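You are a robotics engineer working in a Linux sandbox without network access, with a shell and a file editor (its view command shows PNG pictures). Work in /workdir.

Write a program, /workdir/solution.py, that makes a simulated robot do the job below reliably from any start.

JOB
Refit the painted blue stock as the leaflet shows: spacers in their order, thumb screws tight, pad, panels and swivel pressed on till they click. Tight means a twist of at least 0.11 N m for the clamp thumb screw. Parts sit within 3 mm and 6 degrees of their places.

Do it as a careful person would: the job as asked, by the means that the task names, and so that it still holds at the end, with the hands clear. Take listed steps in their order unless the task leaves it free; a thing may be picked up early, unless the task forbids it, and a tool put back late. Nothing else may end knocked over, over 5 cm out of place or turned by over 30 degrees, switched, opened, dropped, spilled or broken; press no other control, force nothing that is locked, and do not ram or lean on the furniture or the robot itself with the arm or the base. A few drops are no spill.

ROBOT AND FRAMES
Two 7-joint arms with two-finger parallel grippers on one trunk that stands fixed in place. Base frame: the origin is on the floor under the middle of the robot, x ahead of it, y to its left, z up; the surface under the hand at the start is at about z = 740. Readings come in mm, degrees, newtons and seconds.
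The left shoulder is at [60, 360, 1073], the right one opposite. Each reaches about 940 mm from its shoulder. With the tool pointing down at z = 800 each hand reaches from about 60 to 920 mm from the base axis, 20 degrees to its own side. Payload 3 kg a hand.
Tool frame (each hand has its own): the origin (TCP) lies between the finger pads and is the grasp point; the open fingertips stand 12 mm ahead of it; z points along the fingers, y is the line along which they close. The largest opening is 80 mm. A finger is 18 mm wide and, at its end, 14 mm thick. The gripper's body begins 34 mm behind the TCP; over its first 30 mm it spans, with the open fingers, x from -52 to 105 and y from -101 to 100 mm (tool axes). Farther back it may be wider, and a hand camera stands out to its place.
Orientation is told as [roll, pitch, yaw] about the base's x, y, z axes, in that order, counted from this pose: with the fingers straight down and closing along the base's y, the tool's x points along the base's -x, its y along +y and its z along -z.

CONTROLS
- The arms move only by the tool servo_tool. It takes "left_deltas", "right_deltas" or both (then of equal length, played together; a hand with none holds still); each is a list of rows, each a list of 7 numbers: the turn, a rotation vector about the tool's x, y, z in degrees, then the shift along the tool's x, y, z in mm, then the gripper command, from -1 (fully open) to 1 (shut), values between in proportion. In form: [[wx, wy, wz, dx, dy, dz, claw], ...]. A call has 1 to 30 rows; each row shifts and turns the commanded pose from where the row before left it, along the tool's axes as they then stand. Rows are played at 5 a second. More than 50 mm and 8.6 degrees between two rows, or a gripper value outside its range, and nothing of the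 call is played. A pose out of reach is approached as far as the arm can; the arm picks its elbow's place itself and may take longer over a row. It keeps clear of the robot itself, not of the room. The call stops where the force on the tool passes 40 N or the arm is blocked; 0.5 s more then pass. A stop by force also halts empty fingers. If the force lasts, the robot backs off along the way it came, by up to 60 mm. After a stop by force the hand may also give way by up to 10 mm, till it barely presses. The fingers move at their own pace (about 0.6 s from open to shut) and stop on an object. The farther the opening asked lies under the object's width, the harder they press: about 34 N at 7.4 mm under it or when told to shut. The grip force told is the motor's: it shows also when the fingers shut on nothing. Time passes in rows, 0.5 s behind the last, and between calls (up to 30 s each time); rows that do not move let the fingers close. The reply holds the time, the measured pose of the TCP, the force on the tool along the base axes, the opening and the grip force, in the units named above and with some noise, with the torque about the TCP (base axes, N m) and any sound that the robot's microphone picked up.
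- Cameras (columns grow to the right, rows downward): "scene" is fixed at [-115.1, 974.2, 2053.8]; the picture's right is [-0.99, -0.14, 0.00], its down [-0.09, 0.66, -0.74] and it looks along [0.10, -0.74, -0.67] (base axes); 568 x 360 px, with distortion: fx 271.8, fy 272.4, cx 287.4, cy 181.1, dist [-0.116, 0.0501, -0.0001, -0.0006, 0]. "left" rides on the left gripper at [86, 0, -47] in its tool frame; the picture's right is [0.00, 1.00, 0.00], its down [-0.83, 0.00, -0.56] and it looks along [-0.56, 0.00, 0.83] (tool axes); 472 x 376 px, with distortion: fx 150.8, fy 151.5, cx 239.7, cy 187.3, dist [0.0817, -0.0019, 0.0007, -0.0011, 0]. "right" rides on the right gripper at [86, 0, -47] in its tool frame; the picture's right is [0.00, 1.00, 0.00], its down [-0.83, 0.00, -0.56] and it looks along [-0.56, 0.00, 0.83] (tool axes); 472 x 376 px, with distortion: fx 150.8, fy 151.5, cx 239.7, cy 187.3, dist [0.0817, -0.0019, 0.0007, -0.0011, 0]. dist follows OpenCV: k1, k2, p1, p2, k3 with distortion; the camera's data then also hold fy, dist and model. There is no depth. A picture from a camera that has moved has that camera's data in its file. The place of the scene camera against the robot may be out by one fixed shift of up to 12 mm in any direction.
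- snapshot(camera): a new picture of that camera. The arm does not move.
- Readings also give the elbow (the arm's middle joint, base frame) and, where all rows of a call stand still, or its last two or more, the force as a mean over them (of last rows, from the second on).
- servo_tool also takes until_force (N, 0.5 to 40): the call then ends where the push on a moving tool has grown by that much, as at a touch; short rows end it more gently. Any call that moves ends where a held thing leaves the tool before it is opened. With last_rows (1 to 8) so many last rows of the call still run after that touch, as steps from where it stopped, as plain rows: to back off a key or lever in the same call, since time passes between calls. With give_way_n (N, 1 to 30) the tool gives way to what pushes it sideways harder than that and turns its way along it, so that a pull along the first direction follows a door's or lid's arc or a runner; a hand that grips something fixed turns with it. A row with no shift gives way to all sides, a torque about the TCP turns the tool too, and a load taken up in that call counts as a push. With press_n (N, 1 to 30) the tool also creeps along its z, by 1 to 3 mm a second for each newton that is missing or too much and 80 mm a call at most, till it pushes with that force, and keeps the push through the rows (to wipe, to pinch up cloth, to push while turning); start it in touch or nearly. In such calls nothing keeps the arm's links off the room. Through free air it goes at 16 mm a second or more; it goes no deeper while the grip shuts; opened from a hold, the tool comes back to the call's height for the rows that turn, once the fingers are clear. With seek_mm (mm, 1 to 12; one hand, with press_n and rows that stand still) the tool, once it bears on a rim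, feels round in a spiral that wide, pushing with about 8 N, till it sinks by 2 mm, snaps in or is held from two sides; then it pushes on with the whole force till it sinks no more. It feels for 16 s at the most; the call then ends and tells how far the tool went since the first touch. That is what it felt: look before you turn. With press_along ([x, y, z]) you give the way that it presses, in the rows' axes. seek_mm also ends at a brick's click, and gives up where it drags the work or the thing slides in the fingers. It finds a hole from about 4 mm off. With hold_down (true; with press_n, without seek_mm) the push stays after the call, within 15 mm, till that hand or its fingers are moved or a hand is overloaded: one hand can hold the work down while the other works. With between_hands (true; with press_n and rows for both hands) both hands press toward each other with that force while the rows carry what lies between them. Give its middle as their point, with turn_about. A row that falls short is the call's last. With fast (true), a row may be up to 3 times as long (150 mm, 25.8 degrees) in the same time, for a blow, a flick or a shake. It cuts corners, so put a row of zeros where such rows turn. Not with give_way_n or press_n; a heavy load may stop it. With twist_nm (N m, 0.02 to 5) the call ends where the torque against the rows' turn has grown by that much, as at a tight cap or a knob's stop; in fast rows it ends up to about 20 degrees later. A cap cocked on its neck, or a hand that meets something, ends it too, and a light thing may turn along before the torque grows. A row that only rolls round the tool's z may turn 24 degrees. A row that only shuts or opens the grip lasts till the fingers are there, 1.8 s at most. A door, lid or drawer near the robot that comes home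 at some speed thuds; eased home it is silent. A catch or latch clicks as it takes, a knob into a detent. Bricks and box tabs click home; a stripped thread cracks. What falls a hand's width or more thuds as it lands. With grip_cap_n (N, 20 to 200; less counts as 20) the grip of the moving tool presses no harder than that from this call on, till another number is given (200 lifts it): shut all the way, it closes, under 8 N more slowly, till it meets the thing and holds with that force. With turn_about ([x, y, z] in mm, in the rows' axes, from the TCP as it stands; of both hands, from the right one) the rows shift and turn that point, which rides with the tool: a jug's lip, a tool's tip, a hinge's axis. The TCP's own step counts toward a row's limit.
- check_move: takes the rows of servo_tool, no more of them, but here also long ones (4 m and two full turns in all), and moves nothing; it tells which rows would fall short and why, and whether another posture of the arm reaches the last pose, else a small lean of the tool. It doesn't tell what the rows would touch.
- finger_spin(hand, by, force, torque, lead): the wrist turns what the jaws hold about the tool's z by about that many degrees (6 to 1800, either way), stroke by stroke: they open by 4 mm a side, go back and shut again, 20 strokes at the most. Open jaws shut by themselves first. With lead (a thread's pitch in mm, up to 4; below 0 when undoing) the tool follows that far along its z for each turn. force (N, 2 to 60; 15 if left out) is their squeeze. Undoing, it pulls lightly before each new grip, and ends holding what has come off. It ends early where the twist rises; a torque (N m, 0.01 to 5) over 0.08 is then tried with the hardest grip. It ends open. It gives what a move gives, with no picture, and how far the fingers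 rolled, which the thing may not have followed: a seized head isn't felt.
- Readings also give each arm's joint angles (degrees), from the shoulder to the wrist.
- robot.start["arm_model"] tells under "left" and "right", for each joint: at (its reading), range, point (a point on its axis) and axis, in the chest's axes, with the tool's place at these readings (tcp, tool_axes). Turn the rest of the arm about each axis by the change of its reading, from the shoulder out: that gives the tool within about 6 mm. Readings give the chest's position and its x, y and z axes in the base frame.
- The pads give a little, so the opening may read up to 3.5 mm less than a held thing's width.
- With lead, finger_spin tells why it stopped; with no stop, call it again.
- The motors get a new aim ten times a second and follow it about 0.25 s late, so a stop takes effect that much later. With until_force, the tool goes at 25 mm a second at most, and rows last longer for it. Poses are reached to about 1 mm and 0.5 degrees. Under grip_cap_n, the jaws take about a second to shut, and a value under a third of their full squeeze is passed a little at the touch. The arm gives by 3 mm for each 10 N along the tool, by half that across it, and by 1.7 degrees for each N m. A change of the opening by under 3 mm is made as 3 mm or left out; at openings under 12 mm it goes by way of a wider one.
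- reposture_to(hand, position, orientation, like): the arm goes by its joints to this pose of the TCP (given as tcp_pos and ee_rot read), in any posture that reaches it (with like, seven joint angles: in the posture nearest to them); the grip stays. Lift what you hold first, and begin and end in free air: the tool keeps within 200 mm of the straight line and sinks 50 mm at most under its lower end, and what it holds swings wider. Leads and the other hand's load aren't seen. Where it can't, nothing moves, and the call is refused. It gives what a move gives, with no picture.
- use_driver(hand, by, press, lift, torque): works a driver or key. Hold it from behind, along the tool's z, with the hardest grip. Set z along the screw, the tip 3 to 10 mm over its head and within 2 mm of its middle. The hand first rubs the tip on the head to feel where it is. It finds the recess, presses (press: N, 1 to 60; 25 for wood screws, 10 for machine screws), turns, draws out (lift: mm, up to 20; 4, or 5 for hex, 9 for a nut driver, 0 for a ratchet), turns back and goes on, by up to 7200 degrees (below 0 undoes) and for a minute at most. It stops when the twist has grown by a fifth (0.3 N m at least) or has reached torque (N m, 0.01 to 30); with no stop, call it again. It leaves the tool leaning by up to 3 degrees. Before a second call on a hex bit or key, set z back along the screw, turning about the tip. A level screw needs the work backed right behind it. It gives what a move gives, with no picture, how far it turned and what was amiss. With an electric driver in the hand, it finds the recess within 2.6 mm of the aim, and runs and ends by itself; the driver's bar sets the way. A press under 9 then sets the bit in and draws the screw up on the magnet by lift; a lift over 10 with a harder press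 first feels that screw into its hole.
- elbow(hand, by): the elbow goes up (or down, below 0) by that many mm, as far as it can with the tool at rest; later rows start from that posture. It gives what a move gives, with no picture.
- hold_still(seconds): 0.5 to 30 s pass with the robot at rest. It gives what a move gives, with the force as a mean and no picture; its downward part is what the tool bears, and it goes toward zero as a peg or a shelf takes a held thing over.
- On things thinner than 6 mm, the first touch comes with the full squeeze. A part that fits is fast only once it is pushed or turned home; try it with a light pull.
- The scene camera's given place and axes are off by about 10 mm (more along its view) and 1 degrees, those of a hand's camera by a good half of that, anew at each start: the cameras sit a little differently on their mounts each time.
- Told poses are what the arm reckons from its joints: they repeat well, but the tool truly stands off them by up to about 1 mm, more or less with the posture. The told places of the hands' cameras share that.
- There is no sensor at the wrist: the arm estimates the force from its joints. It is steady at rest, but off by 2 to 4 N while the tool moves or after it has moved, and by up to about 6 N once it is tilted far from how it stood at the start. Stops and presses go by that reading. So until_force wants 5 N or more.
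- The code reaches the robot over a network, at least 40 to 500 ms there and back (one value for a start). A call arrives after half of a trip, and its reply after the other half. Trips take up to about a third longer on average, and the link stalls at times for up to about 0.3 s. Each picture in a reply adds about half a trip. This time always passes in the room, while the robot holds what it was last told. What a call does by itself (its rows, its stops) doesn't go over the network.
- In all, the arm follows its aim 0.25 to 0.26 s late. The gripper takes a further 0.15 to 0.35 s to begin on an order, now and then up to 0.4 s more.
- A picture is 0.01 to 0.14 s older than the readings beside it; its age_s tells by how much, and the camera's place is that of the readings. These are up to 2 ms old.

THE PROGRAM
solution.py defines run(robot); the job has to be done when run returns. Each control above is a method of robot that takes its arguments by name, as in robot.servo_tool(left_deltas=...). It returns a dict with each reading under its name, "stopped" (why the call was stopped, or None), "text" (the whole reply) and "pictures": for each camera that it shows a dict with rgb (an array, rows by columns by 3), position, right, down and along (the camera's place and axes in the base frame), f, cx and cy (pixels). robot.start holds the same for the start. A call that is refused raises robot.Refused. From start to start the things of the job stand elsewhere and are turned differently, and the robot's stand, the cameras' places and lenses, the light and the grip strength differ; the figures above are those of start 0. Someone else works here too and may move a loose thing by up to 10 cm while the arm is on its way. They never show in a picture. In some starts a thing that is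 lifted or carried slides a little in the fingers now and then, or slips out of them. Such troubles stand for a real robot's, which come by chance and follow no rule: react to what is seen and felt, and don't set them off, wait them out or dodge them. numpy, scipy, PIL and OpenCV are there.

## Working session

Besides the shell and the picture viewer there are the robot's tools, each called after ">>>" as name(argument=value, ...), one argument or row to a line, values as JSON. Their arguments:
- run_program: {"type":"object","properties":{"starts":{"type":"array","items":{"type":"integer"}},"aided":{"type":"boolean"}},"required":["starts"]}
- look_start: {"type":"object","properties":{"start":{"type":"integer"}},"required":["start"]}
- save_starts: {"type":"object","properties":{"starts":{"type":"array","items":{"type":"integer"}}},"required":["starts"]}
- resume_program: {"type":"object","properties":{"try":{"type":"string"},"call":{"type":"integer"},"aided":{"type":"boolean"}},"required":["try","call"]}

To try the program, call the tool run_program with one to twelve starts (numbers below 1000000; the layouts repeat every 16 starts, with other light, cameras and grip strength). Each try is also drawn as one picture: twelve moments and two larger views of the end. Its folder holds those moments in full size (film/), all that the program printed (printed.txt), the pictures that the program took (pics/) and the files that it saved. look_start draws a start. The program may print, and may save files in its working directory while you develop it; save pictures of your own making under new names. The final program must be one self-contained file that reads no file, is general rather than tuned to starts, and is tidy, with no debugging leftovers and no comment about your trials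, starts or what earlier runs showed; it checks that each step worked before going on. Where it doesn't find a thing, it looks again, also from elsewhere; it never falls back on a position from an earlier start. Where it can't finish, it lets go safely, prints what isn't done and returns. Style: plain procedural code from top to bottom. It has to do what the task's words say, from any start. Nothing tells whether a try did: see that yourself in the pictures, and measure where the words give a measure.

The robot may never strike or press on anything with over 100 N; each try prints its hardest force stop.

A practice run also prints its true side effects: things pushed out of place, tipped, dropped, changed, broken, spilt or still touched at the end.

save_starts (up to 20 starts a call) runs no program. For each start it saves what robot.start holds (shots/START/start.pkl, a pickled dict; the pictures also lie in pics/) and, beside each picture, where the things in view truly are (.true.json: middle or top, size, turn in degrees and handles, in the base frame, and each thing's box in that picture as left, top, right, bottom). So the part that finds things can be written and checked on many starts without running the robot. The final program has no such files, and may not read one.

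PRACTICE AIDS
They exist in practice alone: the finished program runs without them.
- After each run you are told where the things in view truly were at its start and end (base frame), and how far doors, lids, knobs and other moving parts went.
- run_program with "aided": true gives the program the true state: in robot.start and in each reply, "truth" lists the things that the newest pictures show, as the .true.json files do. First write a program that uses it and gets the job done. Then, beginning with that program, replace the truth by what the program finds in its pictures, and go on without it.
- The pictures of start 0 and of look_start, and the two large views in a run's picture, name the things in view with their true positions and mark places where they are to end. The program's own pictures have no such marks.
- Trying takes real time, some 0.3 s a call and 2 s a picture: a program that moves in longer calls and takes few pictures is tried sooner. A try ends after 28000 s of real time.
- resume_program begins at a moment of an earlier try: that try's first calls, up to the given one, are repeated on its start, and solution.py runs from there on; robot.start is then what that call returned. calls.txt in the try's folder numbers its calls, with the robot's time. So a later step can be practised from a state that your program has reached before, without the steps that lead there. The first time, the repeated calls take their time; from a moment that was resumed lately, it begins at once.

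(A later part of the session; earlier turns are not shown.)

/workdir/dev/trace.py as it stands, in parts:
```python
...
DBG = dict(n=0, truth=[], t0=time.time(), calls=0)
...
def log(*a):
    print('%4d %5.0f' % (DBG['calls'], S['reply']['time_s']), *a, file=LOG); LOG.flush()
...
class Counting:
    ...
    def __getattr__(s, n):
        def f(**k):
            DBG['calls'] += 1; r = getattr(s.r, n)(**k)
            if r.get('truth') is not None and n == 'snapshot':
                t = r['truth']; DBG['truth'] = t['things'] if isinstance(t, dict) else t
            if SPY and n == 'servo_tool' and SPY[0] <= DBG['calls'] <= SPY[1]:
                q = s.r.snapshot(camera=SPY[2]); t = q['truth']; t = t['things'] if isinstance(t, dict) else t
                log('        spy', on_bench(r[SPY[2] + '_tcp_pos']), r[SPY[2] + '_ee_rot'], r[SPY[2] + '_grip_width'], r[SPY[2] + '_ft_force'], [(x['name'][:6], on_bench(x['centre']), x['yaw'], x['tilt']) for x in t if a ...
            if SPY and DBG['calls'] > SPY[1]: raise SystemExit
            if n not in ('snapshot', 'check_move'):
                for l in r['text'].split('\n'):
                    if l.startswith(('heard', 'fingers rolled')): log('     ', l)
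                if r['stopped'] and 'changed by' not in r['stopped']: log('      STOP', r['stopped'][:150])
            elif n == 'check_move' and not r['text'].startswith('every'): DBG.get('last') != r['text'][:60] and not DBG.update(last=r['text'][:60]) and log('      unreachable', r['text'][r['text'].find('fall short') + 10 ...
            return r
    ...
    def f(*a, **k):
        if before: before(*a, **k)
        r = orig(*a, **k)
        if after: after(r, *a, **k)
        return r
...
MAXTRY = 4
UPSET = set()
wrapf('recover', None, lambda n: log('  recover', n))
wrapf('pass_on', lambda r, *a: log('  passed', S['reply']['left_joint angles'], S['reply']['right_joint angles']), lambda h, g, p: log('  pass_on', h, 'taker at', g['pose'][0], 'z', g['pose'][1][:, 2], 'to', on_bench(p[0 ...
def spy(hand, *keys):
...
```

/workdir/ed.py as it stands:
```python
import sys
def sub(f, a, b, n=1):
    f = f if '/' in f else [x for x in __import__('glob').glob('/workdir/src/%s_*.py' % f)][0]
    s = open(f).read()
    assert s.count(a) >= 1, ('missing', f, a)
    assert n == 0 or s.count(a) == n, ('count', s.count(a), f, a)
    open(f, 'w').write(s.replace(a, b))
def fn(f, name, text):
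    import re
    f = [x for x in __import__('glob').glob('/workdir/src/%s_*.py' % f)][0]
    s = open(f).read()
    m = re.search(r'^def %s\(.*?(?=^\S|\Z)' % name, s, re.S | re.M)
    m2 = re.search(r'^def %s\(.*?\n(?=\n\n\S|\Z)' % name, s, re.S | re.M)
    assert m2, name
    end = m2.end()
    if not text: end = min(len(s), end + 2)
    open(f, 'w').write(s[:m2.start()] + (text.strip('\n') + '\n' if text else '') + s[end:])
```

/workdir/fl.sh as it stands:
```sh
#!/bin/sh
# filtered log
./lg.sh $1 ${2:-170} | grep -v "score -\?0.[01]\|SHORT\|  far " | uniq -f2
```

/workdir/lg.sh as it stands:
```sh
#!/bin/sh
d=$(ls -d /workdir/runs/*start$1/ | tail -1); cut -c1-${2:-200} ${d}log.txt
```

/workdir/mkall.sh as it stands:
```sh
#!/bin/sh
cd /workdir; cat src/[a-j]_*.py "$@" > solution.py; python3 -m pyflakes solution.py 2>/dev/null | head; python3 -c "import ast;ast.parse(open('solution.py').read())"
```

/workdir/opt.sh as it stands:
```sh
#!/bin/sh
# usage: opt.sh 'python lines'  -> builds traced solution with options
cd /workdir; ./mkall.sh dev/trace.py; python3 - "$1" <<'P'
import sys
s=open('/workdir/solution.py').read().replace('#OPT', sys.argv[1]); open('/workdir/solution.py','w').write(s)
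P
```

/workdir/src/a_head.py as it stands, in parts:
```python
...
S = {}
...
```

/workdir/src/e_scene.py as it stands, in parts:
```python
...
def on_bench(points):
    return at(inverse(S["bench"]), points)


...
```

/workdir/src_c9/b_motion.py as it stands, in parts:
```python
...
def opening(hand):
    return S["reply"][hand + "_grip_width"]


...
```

```bash
cd /workdir && grep -h -B1 -A3 "left the tool" runs/060_start41/log.txt | cut -c1-220; python3 - <<'E'
from ed import *
T='/workdir/dev/trace.py'
sub(T, '''            DBG['calls'] += 1; r = getattr(s.r, n)(**k)
''', '''            if n == 'servo_tool' and SLIP and len(k) == 1 and not DBG.get('busy'):
                key = list(k)[0]; hand = key[:-7]; rows = k[key]
                if hand in S['held'] and np.abs(np.array(rows)[:, 3:6]).sum() > 20:
                    name = S['held'][hand][0]; rng = DBG.setdefault('rng', np.random.default_rng(int(abs(s.start['left_tcp_pos'][0]) * 10) + SLIP[0]))
                    left = DBG.setdefault('slip', {}).setdefault(name, [int(rng.integers(1, 9)) if rng.random() < SLIP[1] else 10000])
                    if 0 <= left[0] < len(rows):
                        i = left[0]; left[0] = -1; DBG['busy'] = True
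                        loose_ = 1 - (opening(hand) + 5) / 40
                        new = rows[:max(i - 1, 0)] + [r[:6] + [loose_] for r in (rows[max(i - 1, 0):] + [[0.0] * 6] * 4)[:4]]
                        f(**{key: new[-30:]}); r = f(**{key: [[0.0] * 6 + [1.0]] * 4}); DBG['busy'] = False
                        log('  INJECTED SLIP', name, 'near', on_bench(r[hand + '_tcp_pos']))
                        return dict(r, stopped='a held thing left the tool')
                    if left[0] >= 0: left[0] -= len(rows)
            DBG['calls'] += 1; r = getattr(s.r, n)(**k)
''')
sub(T, "UPSET = set()\n", "UPSET = set()\nSLIP = None\n")
E
cat dg.py; ./opt.sh "SLIP=(0, 0.8); MAXTRY=6"
```

```text
 574   795    picked w 30.7
 575   795       STOP stopped in row 3 (right hand): the held thing left the tool; the commanded pose is now the measured one
 575   797 TROUBLE <run_path>.Trouble: the cheek rest has slipped ['f', 'refit', 'bring', 'bring_cheek_rest', 'slide_in', 'level', 'touch_down', 'travel', 'check_grip']
 577   799 PART cheek rest real 477
 589   810    stock [  1.7   3.6 785.1] yaw 0.1 err [0.1 0.9 0.1] yaw 0.0
import sys, glob, re
run = sys.argv[1]
for d in sorted(glob.glob('/workdir/runs/%s_start*' % run), key=lambda d: int(d.split('start')[-1])):
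    L = open(d + '/log.txt').read().split('\n'); out = []; part = None; feels = 0; fin = []
    for l in L:
        b = l[11:]
        if b.startswith('PART') or b.startswith('END'):
            if part: out.append('%s[%s]' % (part, info))
            part = b.split()[1][:4] + '@' + l.split()[0]; info = ''
        elif part is None: continue
        elif 'feel' in b and ('13.5' in b[:40] or '11.5' in b[:40]) or 'creep [ 0.  1' in b or re.search(r'creep \[ ?-?0\. +1\.', b): info += 'h'
        elif b.strip().startswith('carry'): info += 'C'
        elif 'MISSING' in b: info += 'M'
        elif 'thud' in b: info += 'T'
        elif 'crack' in b: info += 'CRACK'
        elif 'STOP' in b and 'twist' not in b: info += 'S'
        elif 'NOT HOME' in b: info += ' NOTHOME'
        elif 'TROUBLE' in b: info += ' !' + b.split(': ', 1)[-1][:110].replace("'f', ", '').replace("'", '')
        if b.startswith('FINAL'):
            m = re.match(r'FINAL (.*?) \[(.*?)\] yaw (\S+) tilt (\S+)', b); e = [float(x) for x in m.group(2).split()]
            fin.append('%s %.1f/%d' % (m.group(1)[:3], max(map(abs, e)), (float(m.group(3)) + 45) % 90 - 45 if 'screw' not in b else 0))
    print(d.split('/')[-1], [l for l in L if 'END' in l][:1], ' '.join(out)); print('     ', ', '.join(fin))
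```

>>> run_program(
  starts=[38,48,49,50,51,52],
  aided=true,
)

```text
start 38: the program ran to its end; ended at 1197 s after 1070 calls; force stops 0; side effects: none; picture: runs/069_start38/film.png
truly, at the start (base frame, mm): white butt spacer middle [635.0, -214.0, 771.0], turned 0.0 degrees; grey butt spacer middle [635.0, -109.0, 771.0], turned 0.0 degrees; orange butt spacer middle [635.0, -162.0, 771.0], turned 0.0 degrees; blue cheek rest middle [465.0, 4.0, 771.0], turned -140.0 degrees; black recoil pad middle [635.0, -268.0, 771.0], turned 0.0 degrees; clamp thumb screw middle [613.0, 410.0, 765.0], turned 114.0 degrees; clamp thumb screw middle [459.0, 283.0, 765.0], turned -36.0 degrees; carbon side panel middle [740.0, 430.0, 755.0], turned -118.0 degrees; rubber grip panel middle [412.0, 458.0, 750.0], turned 168.0 degrees; push button swivel middle [469.0, 395.0, 784.0], turned 0.0 degrees; blue butt stock middle [626.0, 193.0, 785.0], turned -90.0 degrees; beige work board middle [580.0, 120.0, 764.0], turned -90.0 degrees
truly, at the end (base frame, mm): white butt spacer middle [611.0, -16.0, 771.0], turned 0.0 degrees; grey butt spacer middle [635.0, -108.0, 771.0], turned 0.0 degrees; orange butt spacer middle [635.0, -161.0, 771.0], turned 0.0 degrees; blue cheek rest middle [503.0, 112.0, 771.0], turned 0.0 degrees; black recoil pad middle [579.0, -254.0, 771.0], turned -1.0 degrees; clamp thumb screw middle [615.0, 411.0, 766.0], turned 25.0 degrees; clamp thumb screw middle [460.0, 285.0, 766.0], turned 51.0 degrees; carbon side panel middle [740.0, 430.0, 755.0], turned -119.0 degrees; rubber grip panel middle [411.0, 458.0, 750.0], turned 171.0 degrees; push button swivel middle [469.0, 396.0, 784.0], turned 0.0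 degrees; blue butt stock middle [627.0, 195.0, 785.0], turned -90.0 degrees; beige work board middle [580.0, 121.0, 764.0], turned -90.0 degrees; stock leaflet middle [938.0, 144.0, 873.0], turned -104.0 degrees
trying again: the cheek rest has slipped
trying again: the white spacer has slipped
trying again: the white spacer did not find its holes
trying again: the white spacer did not find its holes
trying again: the white spacer did not find its holes
trying again: the white spacer has slipped
not done: white spacer, grey spacer, orange spacer, recoil pad, cheek rest, first thumb screw, second thumb screw, rubber panel, carbon panel, swivel

start 48: the program ran to its end; ended at 2464 s after 1727 calls; force stops 0; side effects: none; picture: runs/069_start48/film.png
truly, at the start (base frame, mm): white butt spacer middle [685.0, -314.0, 771.0], turned 0.0 degrees; grey butt spacer middle [685.0, -209.0, 771.0], turned 0.0 degrees; orange butt spacer middle [685.0, -262.0, 771.0], turned 0.0 degrees; blue cheek rest middle [513.0, -399.0, 771.0], turned 156.0 degrees; black recoil pad middle [685.0, -368.0, 771.0], turned 0.0 degrees; clamp thumb screw middle [567.0, 453.0, 765.0], turned 56.0 degrees; clamp thumb screw middle [528.0, 129.0, 765.0], turned -60.0 degrees; carbon side panel middle [745.0, 370.0, 764.0], turned 167.0 degrees; rubber grip panel middle [584.0, 346.0, 763.0], turned 107.0 degrees; push button swivel middle [519.0, 295.0, 784.0], turned 0.0 degrees; blue butt stock middle [676.0, 92.0, 785.0], turned -90.0 degrees; beige work board middle [630.0, 20.0, 764.0], turned -90.0 degrees
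truly, at the end (base frame, mm): white butt spacer middle [673.0, -78.0, 784.0], turned -1.0 degrees; grey butt spacer middle [673.0, -86.0, 784.0], turned -1.0 degrees; orange butt spacer middle [672.0, -94.0, 784.0], turned -1.0 degrees; blue cheek rest middle [636.0, 20.0, 785.0], turned -91.0 degrees; black recoil pad middle [672.0, -111.0, 785.0], turned -1.0 degrees; clamp thumb screw middle [647.0, -19.0, 808.0], turned 163.0 degrees; clamp thumb screw middle [649.0, 59.0, 808.0], turned 147.0 degrees; carbon side panel middle [698.0, 46.0, 805.0], turned 89.0 degrees; rubber grip panel middle [702.0, 192.0, 806.0], turned 89.0 degrees; push button swivel middle [704.0, -51.0, 815.0], turned -92.0 degrees; blue butt stock middle [675.0, 94.0, 785.0], turned -91.0 degrees; beige work board middle [630.0, 21.0, 764.0], turned -90.0 degrees; stock leaflet middle [960.0, 78.0, 873.0], turned -87.0 degrees
trying again: the white spacer has slipped
trying again: the orange spacer has slipped
trying again: the orange spacer cannot be set upright
trying again: the rubber panel has slipped
trying again: the fingers did not get down beside the rubber panel
trying again: the fingers did not get down beside the rubber panel
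trying again: the fingers did not get down beside the rubber panel
trying again: the fingers did not get down beside the rubber panel
trying again: the carbon panel has slipped
done

start 49: the program ran to its end; ended at 818 s after 815 calls; force stops 0; side effects: none; picture: runs/069_start49/film.png
truly, at the start (base frame, mm): white butt spacer middle [585.0, -214.0, 771.0], turned 0.0 degrees; grey butt spacer middle [585.0, -109.0, 771.0], turned 0.0 degrees; orange butt spacer middle [585.0, -162.0, 771.0], turned 0.0 degrees; blue cheek rest middle [417.0, -43.0, 771.0], turned 140.0 degrees; black recoil pad middle [585.0, -268.0, 771.0], turned 0.0 degrees; clamp thumb screw middle [358.0, 242.0, 749.0], turned -129.0 degrees; clamp thumb screw middle [474.0, 115.0, 765.0], turned -51.0 degrees; carbon side panel middle [637.0, 502.0, 764.0], turned -179.0 degrees; rubber grip panel middle [444.0, 339.0, 762.0], turned 69.0 degrees; push button swivel middle [419.0, 395.0, 784.0], turned 0.0 degrees; stock leaflet middle [813.0, 137.0, 873.0], turned -89.0 degrees; blue butt stock middle [576.0, 193.0, 785.0], turned -90.0 degrees; beige work board middle [530.0, 120.0, 764.0], turned -90.0 degrees
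truly, at the end (base frame, mm): white butt spacer middle [577.0, 23.0, 784.0], turned 0.0 degrees; grey butt spacer middle [578.0, 15.0, 784.0], turned 0.0 degrees; orange butt spacer middle [583.0, -141.0, 763.0], turned 0.0 degrees; blue cheek rest middle [455.0, 113.0, 771.0], turned 0.0 degrees; black recoil pad middle [585.0, -268.0, 771.0], turned 0.0 degrees; clamp thumb screw middle [358.0, 242.0, 749.0], turned -129.0 degrees; clamp thumb screw middle [449.0, 234.0, 762.0], turned -24.0 degrees; carbon side panel middle [637.0, 502.0, 764.0], turned -179.0 degrees; rubber grip panel middle [444.0, 339.0, 762.0], turned 69.0 degrees; push button swivel middle [419.0, 395.0, 784.0], turned 0.0 degrees; blue butt stock middle [576.0, 194.0, 785.0], turned -90.0 degrees; beige work board middle [530.0, 120.0, 764.0], turned -90.0 degrees; stock leaflet middle [813.0, 137.0, 873.0], turned -89.0 degrees
trying again: the first thumb screw has slipped
trying again: the cheek rest has slipped
trying again: the white spacer has slipped
trying again: the white spacer has slipped
trying again: the grey spacer has slipped
trying again: the orange spacer has slipped
trying again: the orange spacer cannot be set upright
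trying again: the orange spacer cannot be set upright
trying again: the orange spacer cannot be set upright
trying again: the orange spacer cannot be set upright
trying again: the orange spacer cannot be set upright
not done: orange spacer, recoil pad, cheek rest, first thumb screw, second thumb screw, rubber panel, carbon panel, swivel

start 50: the program ran to its end; ended at 2550 s after 1912 calls; force stops 0; side effects: none; picture: runs/069_start50/film.png
truly, at the start (base frame, mm): white butt spacer middle [635.0, -264.0, 771.0], turned 0.0 degrees; grey butt spacer middle [635.0, -159.0, 771.0], turned 0.0 degrees; orange butt spacer middle [635.0, -212.0, 771.0], turned 0.0 degrees; blue cheek rest middle [466.0, -235.0, 771.0], turned 93.0 degrees; black recoil pad middle [635.0, -318.0, 771.0], turned 0.0 degrees; clamp thumb screw middle [739.0, 278.0, 765.0], turned -77.0 degrees; clamp thumb screw middle [459.0, 192.0, 765.0], turned -54.0 degrees; carbon side panel middle [680.0, 420.0, 764.0], turned -90.0 degrees; rubber grip panel middle [617.0, 392.0, 762.0], turned -178.0 degrees; push button swivel middle [469.0, 345.0, 784.0], turned 0.0 degrees; blue butt stock middle [626.0, 143.0, 785.0], turned -90.0 degrees; beige work board middle [580.0, 70.0, 764.0], turned -90.0 degrees; stock leaflet middle [928.0, 192.0, 873.0], turned -88.0 degrees
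truly, at the end (base frame, mm): white butt spacer middle [625.0, -27.0, 784.0], turned -1.0 degrees; grey butt spacer middle [625.0, -35.0, 784.0], turned -1.0 degrees; orange butt spacer middle [625.0, -43.0, 784.0], turned -1.0 degrees; blue cheek rest middle [586.0, 70.0, 785.0], turned -90.0 degrees; black recoil pad middle [624.0, -61.0, 785.0], turned -1.0 degrees; clamp thumb screw middle [598.0, 31.0, 808.0], turned 136.0 degrees; clamp thumb screw middle [599.0, 109.0, 808.0], turned 44.0 degrees; carbon side panel middle [649.0, 96.0, 805.0], turned -91.0 degrees; rubber grip panel middle [651.0, 242.0, 806.0], turned 89.0 degrees; push button swivel middle [656.0, 0.0, 815.0], turned -103.0 degrees; blue butt stock middle [626.0, 144.0, 785.0], turned -91.0 degrees; beige work board middle [580.0, 71.0, 764.0], turned -90.0 degrees; stock leaflet middle [930.0, 192.0, 873.0], turned -88.0 degrees
trying again: the second thumb screw has slipped
trying again: the white spacer has slipped
trying again: the orange spacer has slipped
trying again: the orange spacer has slipped
trying again: the orange spacer has slipped
trying again: the recoil pad has slipped
trying again: the recoil pad has slipped
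trying again: the cheek rest has slipped
trying again: the first thumb screw has slipped
trying again: the rubber panel has slipped
trying again: the carbon panel has slipped
trying again: the carbon panel has slipped
trying again: the swivel has slipped
trying again: the swivel has slipped
trying again: the swivel has slipped
done

start 51: the program ran to its end; ended at 2772 s after 2009 calls; force stops 1, the hardest at 40 N; side effects: none; picture: runs/069_start51/film.png
truly, at the start (base frame, mm): white butt spacer middle [635.0, -364.0, 771.0], turned 0.0 degrees; grey butt spacer middle [635.0, -259.0, 771.0], turned 0.0 degrees; orange butt spacer middle [635.0, -312.0, 771.0], turned 0.0 degrees; blue cheek rest middle [458.0, -405.0, 771.0], turned -170.0 degrees; black recoil pad middle [635.0, -418.0, 771.0], turned 0.0 degrees; clamp thumb screw middle [766.0, 186.0, 749.0], turned -37.0 degrees; clamp thumb screw middle [477.0, 54.0, 766.0], turned 89.0 degrees; carbon side panel middle [755.0, 100.0, 748.0], turned -87.0 degrees; rubber grip panel middle [563.0, 367.0, 762.0], turned -144.0 degrees; push button swivel middle [469.0, 245.0, 784.0], turned 0.0 degrees; blue butt stock middle [626.0, 43.0, 785.0], turned -90.0 degrees; beige work board middle [580.0, -30.0, 764.0], turned -90.0 degrees
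truly, at the end (base frame, mm): white butt spacer middle [625.0, -128.0, 784.0], turned -1.0 degrees; grey butt spacer middle [624.0, -136.0, 784.0], turned -1.0 degrees; orange butt spacer middle [624.0, -144.0, 784.0], turned -1.0 degrees; blue cheek rest middle [586.0, -30.0, 785.0], turned -91.0 degrees; black recoil pad middle [624.0, -162.0, 785.0], turned -1.0 degrees; clamp thumb screw middle [598.0, -70.0, 808.0], turned -165.0 degrees; clamp thumb screw middle [599.0, 8.0, 808.0], turned -132.0 degrees; carbon side panel middle [649.0, -5.0, 805.0], turned 89.0 degrees; rubber grip panel middle [652.0, 141.0, 806.0], turned -91.0 degrees; push button swivel middle [656.0, -101.0, 816.0], turned -93.0 degrees; blue butt stock middle [626.0, 43.0, 785.0], turned -91.0 degrees; beige work board middle [580.0, -29.0, 764.0], turned -90.0 degrees; stock leaflet middle [897.0, -57.0, 873.0], turned -87.0 degrees
trying again: the first thumb screw has slipped
trying again: the white spacer has slipped
trying again: the grey spacer has slipped
trying again: the recoil pad has slipped
trying again: the cheek rest has slipped
trying again: the cheek rest was not gripped well
trying again: the fingers did not get down beside the second thumb screw
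trying again: the second thumb screw has slipped
trying again: the rubber panel has slipped
trying again: the carbon panel is not where it was
trying again: the carbon panel is not where it was
trying again: the carbon panel has slipped
trying again: the swivel has slipped
trying again: the swivel is not where it was
trying again: the swivel is not where it was
trying again: the swivel is not where it was
done

start 52: the program ran to its end; ended at 1031 s after 1079 calls; force stops 0; side effects: none; picture: runs/069_start52/film.png
truly, at the start (base frame, mm): white butt spacer middle [585.0, -214.0, 771.0], turned 0.0 degrees; grey butt spacer middle [585.0, -109.0, 771.0], turned 0.0 degrees; orange butt spacer middle [585.0, -162.0, 771.0], turned 0.0 degrees; blue cheek rest middle [413.0, 1.0, 771.0], turned 151.0 degrees; black recoil pad middle [585.0, -268.0, 771.0], turned 0.0 degrees; clamp thumb screw middle [513.0, 422.0, 766.0], turned -32.0 degrees; clamp thumb screw middle [501.0, 502.0, 766.0], turned -54.0 degrees; carbon side panel middle [698.0, 448.0, 755.0], turned 47.0 degrees; rubber grip panel middle [369.0, 286.0, 756.0], turned 52.0 degrees; push button swivel middle [419.0, 395.0, 784.0], turned 0.0 degrees; blue butt stock middle [576.0, 193.0, 785.0], turned -90.0 degrees; beige work board middle [530.0, 120.0, 764.0], turned -90.0 degrees
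truly, at the end (base frame, mm): white butt spacer middle [574.0, 23.0, 784.0], turned 0.0 degrees; grey butt spacer middle [574.0, 15.0, 784.0], turned 0.0 degrees; orange butt spacer middle [574.0, 7.0, 784.0], turned 0.0 degrees; blue cheek rest middle [455.0, 112.0, 771.0], turned 1.0 degrees; black recoil pad middle [580.0, -259.0, 765.0], turned 0.0 degrees; clamp thumb screw middle [512.0, 423.0, 766.0], turned -32.0 degrees; clamp thumb screw middle [501.0, 503.0, 766.0], turned -55.0 degrees; carbon side panel middle [697.0, 448.0, 755.0], turned 46.0 degrees; rubber grip panel middle [369.0, 286.0, 756.0], turned 52.0 degrees; push button swivel middle [418.0, 396.0, 784.0], turned 0.0 degrees; blue butt stock middle [574.0, 195.0, 785.0], turned -90.0 degrees; beige work board middle [527.0, 121.0, 764.0], turned -90.0 degrees; stock leaflet middle [844.0, 108.0, 873.0], turned -87.0 degrees
trying again: the cheek rest has slipped
trying again: the white spacer has slipped
trying again: the grey spacer has slipped
trying again: the orange spacer has slipped
trying again: the recoil pad has slipped
trying again: the recoil pad is not where it was
trying again: the recoil pad is not where it was
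trying again: the recoil pad was not gripped well
trying again: the recoil pad is not where it was
trying again: the recoil pad was not gripped well
not done: recoil pad, cheek rest, first thumb screw, second thumb screw, rubber panel, carbon panel, swivel
```

```bash
cd /workdir; ./fl.sh 38 150 | grep -v "feel\|shut on\|picked" | sed -n '8,75p'
```

```text
  99   118    fit cheek rest score 0.64 at [-176.2 -170.3  771.4] yaw -50.2 tilt 1.0 | err [-0.5 -0.1  0.8] true yaw -140.0 tilt 0 pics [21]
 100   118   carry cheek rest to [-120. -105.  771.] yaw -180
 100   118   pick left cheek rest cost 0.1 lean [-0.8 -0.6] yaw -140 at [0.8 0.  4. ] cant 0
 109   132   INJECTED SLIP cheek rest near [-162.4 -154.2  839.6]
 109   136 TROUBLE <run_path>.Trouble: the cheek rest has slipped ['f', 'refit', 'clear_zones', 'set_aside', 'rearrange', 'f', 'carry', 'touch_down', 
 111   138 PART white spacer real 96
 111   138   recover cheek rest
 123   149    fit cheek rest score 0.45 at [-170.  -164.6  770.5] yaw -37.1 tilt 7.6 | err [ 0.4 -1.3  2.7] true yaw -127.0 tilt 0 pics [25]
 123   149    fit cheek rest score 0.21 at [-167.1 -168.2  765.4] yaw 105.3 tilt 89.9 | err [-16.1   9.7  18.8] true yaw -127.0 tilt 0 pics [25]
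 123   149    fit cheek rest score 0.23 at [-168.  -165.6  774. ] yaw 141.2 tilt 121.7 | err [-27.   20.3  23.8] true yaw -127.0 tilt 0 pics [25]
 123   149   recover white spacer
 136   165    fit white spacer score 0.60 at [   9.5 -405.3  772. ] yaw -0.2 tilt 0.1 | err [-0.3  1.8  1. ] true yaw 0.0 tilt 90 pics [28]
 149   180    fit cheek rest score 0.48 at [-170.1 -164.8  770.6] yaw -37.1 tilt 8.8 | err [ 0.2 -1.5  3.3] true yaw -127.0 tilt 0 pics [31]
 150   180   carry cheek rest to [-120. -105.  771.] yaw -180
 150   180   pick left cheek rest cost 0.7 lean [-4.8 -7.4] yaw -127 at [0.8 0.  4. ] cant 0
 162   200    inhand cheek rest shift [0. 0. 0.] turn [0. 0. 0.] w 32.2 at [-120.1 -105.3  835.2] yaw 89.9 tilt 0.0 | err [1.9 0.  3.2] true yaw 0.0 t
 184   228    stock [  1.6   0.9 785.8] yaw -0.4 err [0.4 1.  0.8] yaw 0.0
 196   241    fit white spacer score 0.60 at [   9.7 -405.   772.2] yaw -0.2 tilt 0.3 | err [-0.   2.   1.2] true yaw 0.0 tilt 90 pics [39]
 197   241   pick right white spacer cost 13.5 lean [0.2 0.2] yaw -0 at [ 0.  0. 20.] cant 0
 209   252   INJECTED SLIP white spacer near [   1.4 -214.9  842.8]
 209   256 TROUBLE <run_path>.Trouble: the white spacer has slipped ['f', 'refit', 'bring', 'slide_in', 'level', 'touch_down', 'travel', 'check_grip']
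 211   259 PART white spacer real 171
 211   259   recover white spacer
 223   267    fit white spacer score 0.46 at [  15.5 -255.5  774.2] yaw -0.0 tilt 2.2 | err [12.6  2.5  3.2] true yaw 0.0 tilt 90 pics [43]
 235   276    fit white spacer score 0.56 at [  20.3 -256.4  772.3] yaw -0.2 tilt 0.5 | err [17.4  1.7  1.3] true yaw 0.0 tilt 90 pics [46]
 235   276    fit white spacer score 0.57 at [  20.1 -256.6  772. ] yaw -0.3 tilt 0.2 | err [17.2  1.5  1. ] true yaw 0.0 tilt 90 pics [46]
 247   288    stock [  1.5   1.  785.7] yaw -0.4 err [0.4 1.1 0.7] yaw 0.0
 259   298    fit white spacer score 0.53 at [  21.2 -256.4  772.3] yaw -0.1 tilt 0.1 | err [18.3  1.7  1.3] true yaw 0.0 tilt 90 pics [52]
 260   298   pick right white spacer cost 13.5 lean [0.1 0. ] yaw -0 at [ 0.  0. 20.] cant 0
 274   317      press right 12 at [   2.4 -214.1  792.1] F [ 0.  -1.3 11.4]
 450   524 TROUBLE <run_path>.Trouble: the white spacer did not find its holes ['f', 'refit', 'bring', 'slide_in', 'hop']
 462   541 PART white spacer real 326
 462   541   survey
 492   568    leaflet [218. -32.   0.] -13.4 score 0.62
 492   568   recover white spacer
 505   583    fit white spacer score 0.54 at [   1.2 -211.1  771.9] yaw -0.2 tilt 0.7 | err [19.3  1.9  0.9] true yaw 0.0 tilt 90 pics [63]
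 505   583    fit white spacer score 0.54 at [   0.2 -211.2  772. ] yaw -0.3 tilt 0.3 | err [18.2  1.9  1. ] true yaw 0.0 tilt 90 pics [63]
 517   594    stock [  2.2   2.6 785.7] yaw -0.4 err [1.1 1.6 0.7] yaw 0.0
 529   604    fit white spacer score 0.51 at [   1.  -211.   772.1] yaw -0.1 tilt 0.4 | err [19.   2.1  1.1] true yaw 0.0 tilt 90 pics [69]
 530   604   pick right white spacer cost 13.5 lean [0.4 0. ] yaw -0 at [ 0.  0. 20.] cant 0
 540   620      press right 12 at [   2.6 -212.1  791.6] F [-0.8 -2.4 12.7]
 722   815 TROUBLE <run_path>.Trouble: the white spacer did not find its holes ['f', 'refit', 'bring', 'slide_in', 'hop']
 731   831 PART white spacer real 492
 731   831   survey
 760   858    leaflet [218. -28.   0.] -13.4 score 0.61
 760   858   recover white spacer
 773   873    fit white spacer score 0.51 at [   1.7 -209.2  772.3] yaw -0.3 tilt 0.6 | err [18.8  1.8  1.3] true yaw 0.0 tilt 90 pics [80]
 773   873    fit white spacer score 0.51 at [   1.7 -209.3  772.4] yaw -0.4 tilt 0.3 | err [18.7  1.7  1.4] true yaw 0.0 tilt 90 pics [80]
 785   884    stock [  2.1   2.9 785.8] yaw -0.4 err [1.  1.  0.8] yaw 0.0
 797   893    fit white spacer score 0.50 at [   1.8 -209.3  772.1] yaw -0.2 tilt 0.6 | err [18.9  1.7  1.1] true yaw 0.0 tilt 90 pics [86]
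 798   893   pick right white spacer cost 13.5 lean [0.6 0. ] yaw -0 at [ 0.  0. 20.] cant 0
 809   911      press right 12 at [   2.9 -211.6  791.8] F [ 0.  -1.4 10.3]
 980  1096 TROUBLE <run_path>.Trouble: the white spacer did not find its holes ['f', 'refit', 'bring', 'slide_in', 'hop']
 989  1110 PART white spacer real 628
 989  1110   survey
1018  1137    leaflet [218. -28.   0.] -13.4 score 0.62
1018  1137   recover white spacer
1031  1152    fit white spacer score 0.54 at [   1.2 -209.1  772.2] yaw -0.6 tilt 0.6 | err [17.3  1.9  1.2] true yaw 0.0 tilt 90 pics [97]
1031  1152    fit white spacer score 0.54 at [   1.2 -209.2  772.2] yaw -0.6 tilt 0.3 | err [17.3  1.9  1.2] true yaw 0.0 tilt 90 pics [97]
1043  1164    stock [  2.3   2.8 785.8] yaw -0.4 err [0.2 0.8 0.8] yaw 0.0
1055  1175    fit white spacer score 0.56 at [   0.1 -209.1  771.8] yaw -0.5 tilt 0.4 | err [16.2  1.9  0.8] true yaw 0.0 tilt 90 pics [103]
1056  1175   pick right white spacer cost 13.5 lean [0.4 0. ] yaw -1 at [ 0.  0. 20.] cant 0
1065  1185       STOP stopped in row 3 (right hand): the held thing left the tool; the commanded pose is now the measured one
1065  1186 TROUBLE <run_path>.Trouble: the white spacer has slipped ['f', 'refit', 'bring', 'fetch', 'f', 'pick', 'check_grip']
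1069  1196 END real 666
1070  1196 FINAL white spacer [-17.8 -39.5 -14. ] yaw 90.0 tilt 90
1070  1196 FINAL grey spacer [   6.2 -123.5  -14. ] yaw 90.0 tilt 90
1070  1196 FINAL orange spacer [   6.2 -168.5  -14. ] yaw 90.0 tilt 90
```

```bash
cd /workdir && cp -r src src_c11 && wc -l src/* && ls runs | tail -12 && cat mkall.sh opt.sh fl.sh
```

```text
   75 src/a_head.py
  151 src/b_motion.py
  175 src/c_vision.py
  162 src/d_shapes.py
  239 src/e_scene.py
  477 src/f_plan.py
  201 src/g_look.py
  183 src/h_handle.py
  239 src/i_seat.py
  137 src/j_run.py
 2039 total
063_start47
064_start47
065_start41
066_start41
067_start47
068_start47
069_start38
069_start48
069_start49
069_start50
069_start51
069_start52
#!/bin/sh
cd /workdir; cat src/[a-j]_*.py "$@" > solution.py; python3 -m pyflakes solution.py 2>/dev/null | head; python3 -c "import ast;ast.parse(open('solution.py').read())"
#!/bin/sh
# usage: opt.sh 'python lines'  -> builds traced solution with options
cd /workdir; ./mkall.sh dev/trace.py; python3 - "$1" <<'P'
import sys
s=open('/workdir/solution.py').read().replace('#OPT', sys.argv[1]); open('/workdir/solution.py','w').write(s)
P
#!/bin/sh
# filtered log
./lg.sh $1 ${2:-170} | grep -v "score -\?0.[01]\|SHORT\|  far " | uniq -f2
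```

```bash
cd /workdir && cat src/a_head* src/j_run*
```

```text
"""Refits the blue butt stock: spacers, pad, cheek rest, thumb screws, panels and swivel.

Lengths are in mm. A pose is a pair (position, rotation matrix). The bench frame has the axes of
the stock and its origin on the floor under the place where the stock is first found.
"""
import contextlib
import itertools
import math

import cv2
import numpy as np
from scipy.spatial import cKDTree
from scipy.spatial.transform import Rotation

X, Y, Z = np.eye(3)
DOWN = np.diag([-1.0, 1.0, -1.0])
HANDS = ("left", "right")
SIDE = {"left": 1.0, "right": -1.0}
S = {}


class Trouble(Exception):
    """A step did not work; it may be tried again."""


# ---------------------------------------------------------------- geometry

def vec(*values):
    return np.array(values, float)


def unit(v):
    return v / np.linalg.norm(v)


def turn(vector):
    """Rotation matrix of a rotation vector given in degrees."""
    return Rotation.from_rotvec(np.radians(vector)).as_matrix()


def angle_of(R):
    return np.degrees(Rotation.from_matrix(R).as_rotvec())


def heading(v):
    return math.degrees(math.atan2(v[1], v[0]))


def wrap(angle):
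    return (angle + 180.0) % 360.0 - 180.0


def upright(yaw=0.0, roll=0.0, pitch=0.0):
    """Tool pointing down with this yaw, then leant about the x and the y axis."""
    return turn(vec(roll, pitch, 0)) @ turn(yaw * Z) @ DOWN


def lean_and_yaw(R):
    """Splits a tool rotation into a lean (rotation vector) and a yaw."""
    axis = np.cross(-Z, R[:, 2])
    size = np.linalg.norm(axis)
    lean = axis / max(size, 1e-9) * math.degrees(math.atan2(size, -R[2, 2]))
    return lean, heading((turn(-lean) @ R @ DOWN)[:, 0])


def at(pose, points):
    return pose[0] + np.asarray(points, float) @ pose[1].T


def chain(a, b):
    return at(a, b[0]), a[1] @ b[1]


def inverse(pose):
    return -pose[1].T @ pose[0], pose[1].T


# ---------------------------------------------------------------- the job

ORDER = (*SPACERS, "recoil pad", "cheek rest", *SCREWS, "rubber panel", "carbon panel", "swivel")


def recover(name):
    """Looks how a part lies after a mishap, and sets it upright if it has fallen over."""
    for _ in range(6):
        hand = hand_for(name)
        take_over(hand)
        locate(hand, name)
        if not has_fallen(name, S["poses"][name]):
            return S["upset"].remove(name)
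        if not rearrange(hand, name):
            break
    raise Trouble("the %s cannot be set upright" % name)


def bring(hand, name):
    if name == "recoil pad":
        return bring_pad(hand, name)
    fetch(hand, name)
    if name in SPACERS:
        slide_in(hand, on_the_stock(ROD_MIDDLE, ROD_TIPS - 4, 0), S["stock"][1][:, 1], 22, 0.5)
    elif name == "cheek rest":
        slide_in(hand, on_the_stock(COMB - 63.3, PARTS[name]["seat"][1], 0), S["stock"][1][:, 0], 35, 4.0)
    else:
        drop_in(hand, name)


def drive_home(hand, name):
    kind = PARTS[name]["kind"]
    if name not in S["fast"]:
        {"plate": push_plate, "cheek": push_cheek_rest, "screw": tighten}.get(kind, press_on_top)(hand, name)


def is_home(hand, name):
    """Looks whether a part sits in its seat; those that click or tighten must have done so.

    The blue cheek rest does not stand out against the blue stock, so it counts where it was felt.
    """
    felt = S["poses"][name]
    views = look_at_seat(hand, name)
    S["poses"][name] = felt if name == "cheek rest" else seat(name)
    if name != "cheek rest" and not measure(name, views):
        raise Trouble("the %s is not in its seat" % name)
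    miss = np.abs(at(inverse(seat(name)), S["poses"][name][0])).max()
    return miss < 2.5 if name in (*SPACERS, "cheek rest") else miss < 4 and name in S["fast"]


def refit(name):
    """Tries to bring one part home. Returns whether it is."""
    S["clicks"] = 0
    surveyed = S["stale"] or name not in S["poses"]
    if surveyed:
        survey()
    if name not in S["poses"]:
        raise Trouble("the %s is nowhere to be seen" % name)
    for part in loose():
        if part in S["upset"] and not (part == "cheek rest" and on_stock(part, S["poses"][part])):
            recover(part)
    begun = on_stock(name, S["poses"][name])
    if not begun and PARTS[name]["kind"] in ("plate", "cheek"):
        clear_zones(name)
    hand = hand_for(name)
    take_over(hand)
    views = look_at_seat(hand, name)
    if not surveyed and forget_missing(views, loose()):
        raise Trouble("a part has been moved")
    if not begun:
        bring(hand, name)
    drive_home(hand, name)
    return is_home(hand, name)


def prepare():
    find_stock()
    for hand in HANDS[::-1]:
        calibrate(hand)
    for name, shape in PARTS.items():
        if "home" in shape:
            S["poses"][name] = bench(vec(*shape["home"]), turn(90 * Z * (name == "swivel")))
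    return True


def secure_screws():
    """Takes thumb screws off the very edge of the board, from which the least jolt would roll them."""
    if S["stale"]:
        survey()
    for name in sorted((name for name in SCREWS if name in S["poses"]), key=lambda name: S["poses"][name][0][0]):
        if S["poses"][name][0][2] > BOARD + 7 and from_the_edge(S["poses"][name][0]) < 12:
            hand = hand_for(name)
            take_over(hand)
            locate(hand, name)
            plan = relocation(hand, name, 0.0)
            if plan:
                carry(hand, name, *plan)
    return True


def stand_clear():
    park("right")
    travel("left", bench(vec(10, -30, 1000))[0], upright(), 80)
    return True


def persist(job, *names, tries=6):
    """Runs a step until it reports success, clearing up after each mishap. Returns whether it did."""
    for _ in range(tries):
        try:
            if job(*names):
                return True
        except Exception as trouble:
            print("trying again:", trouble)
            withdraw()
            S["upset"].update(names)
            S["stale"] = "slipped" not in str(trouble)
    return False


def run(robot):
    S.update(robot=robot, reply=robot.start, clicks=0, command={}, aim={}, jaws={}, held={}, poses={}, done=set(), fast=set(),
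             upset=set(), surveys=0, failures=[], stale=True, mount={hand: np.zeros(6) for hand in HANDS}, white={hand: vec(136, 125, 110) for hand in HANDS})
    for hand in HANDS:
        S["jaws"][hand] = 80
        take_pose_as_aim(hand)
    if persist(prepare, tries=3):
        persist(secure_screws, tries=3)
        for name in ORDER:
            if not persist(refit, name):
                break
            S["done"].add(name)
        persist(stand_clear, tries=2)
    left = [name for name in ORDER if name not in S["done"]]
    print("not done: " + ", ".join(left) if left else "done")
```

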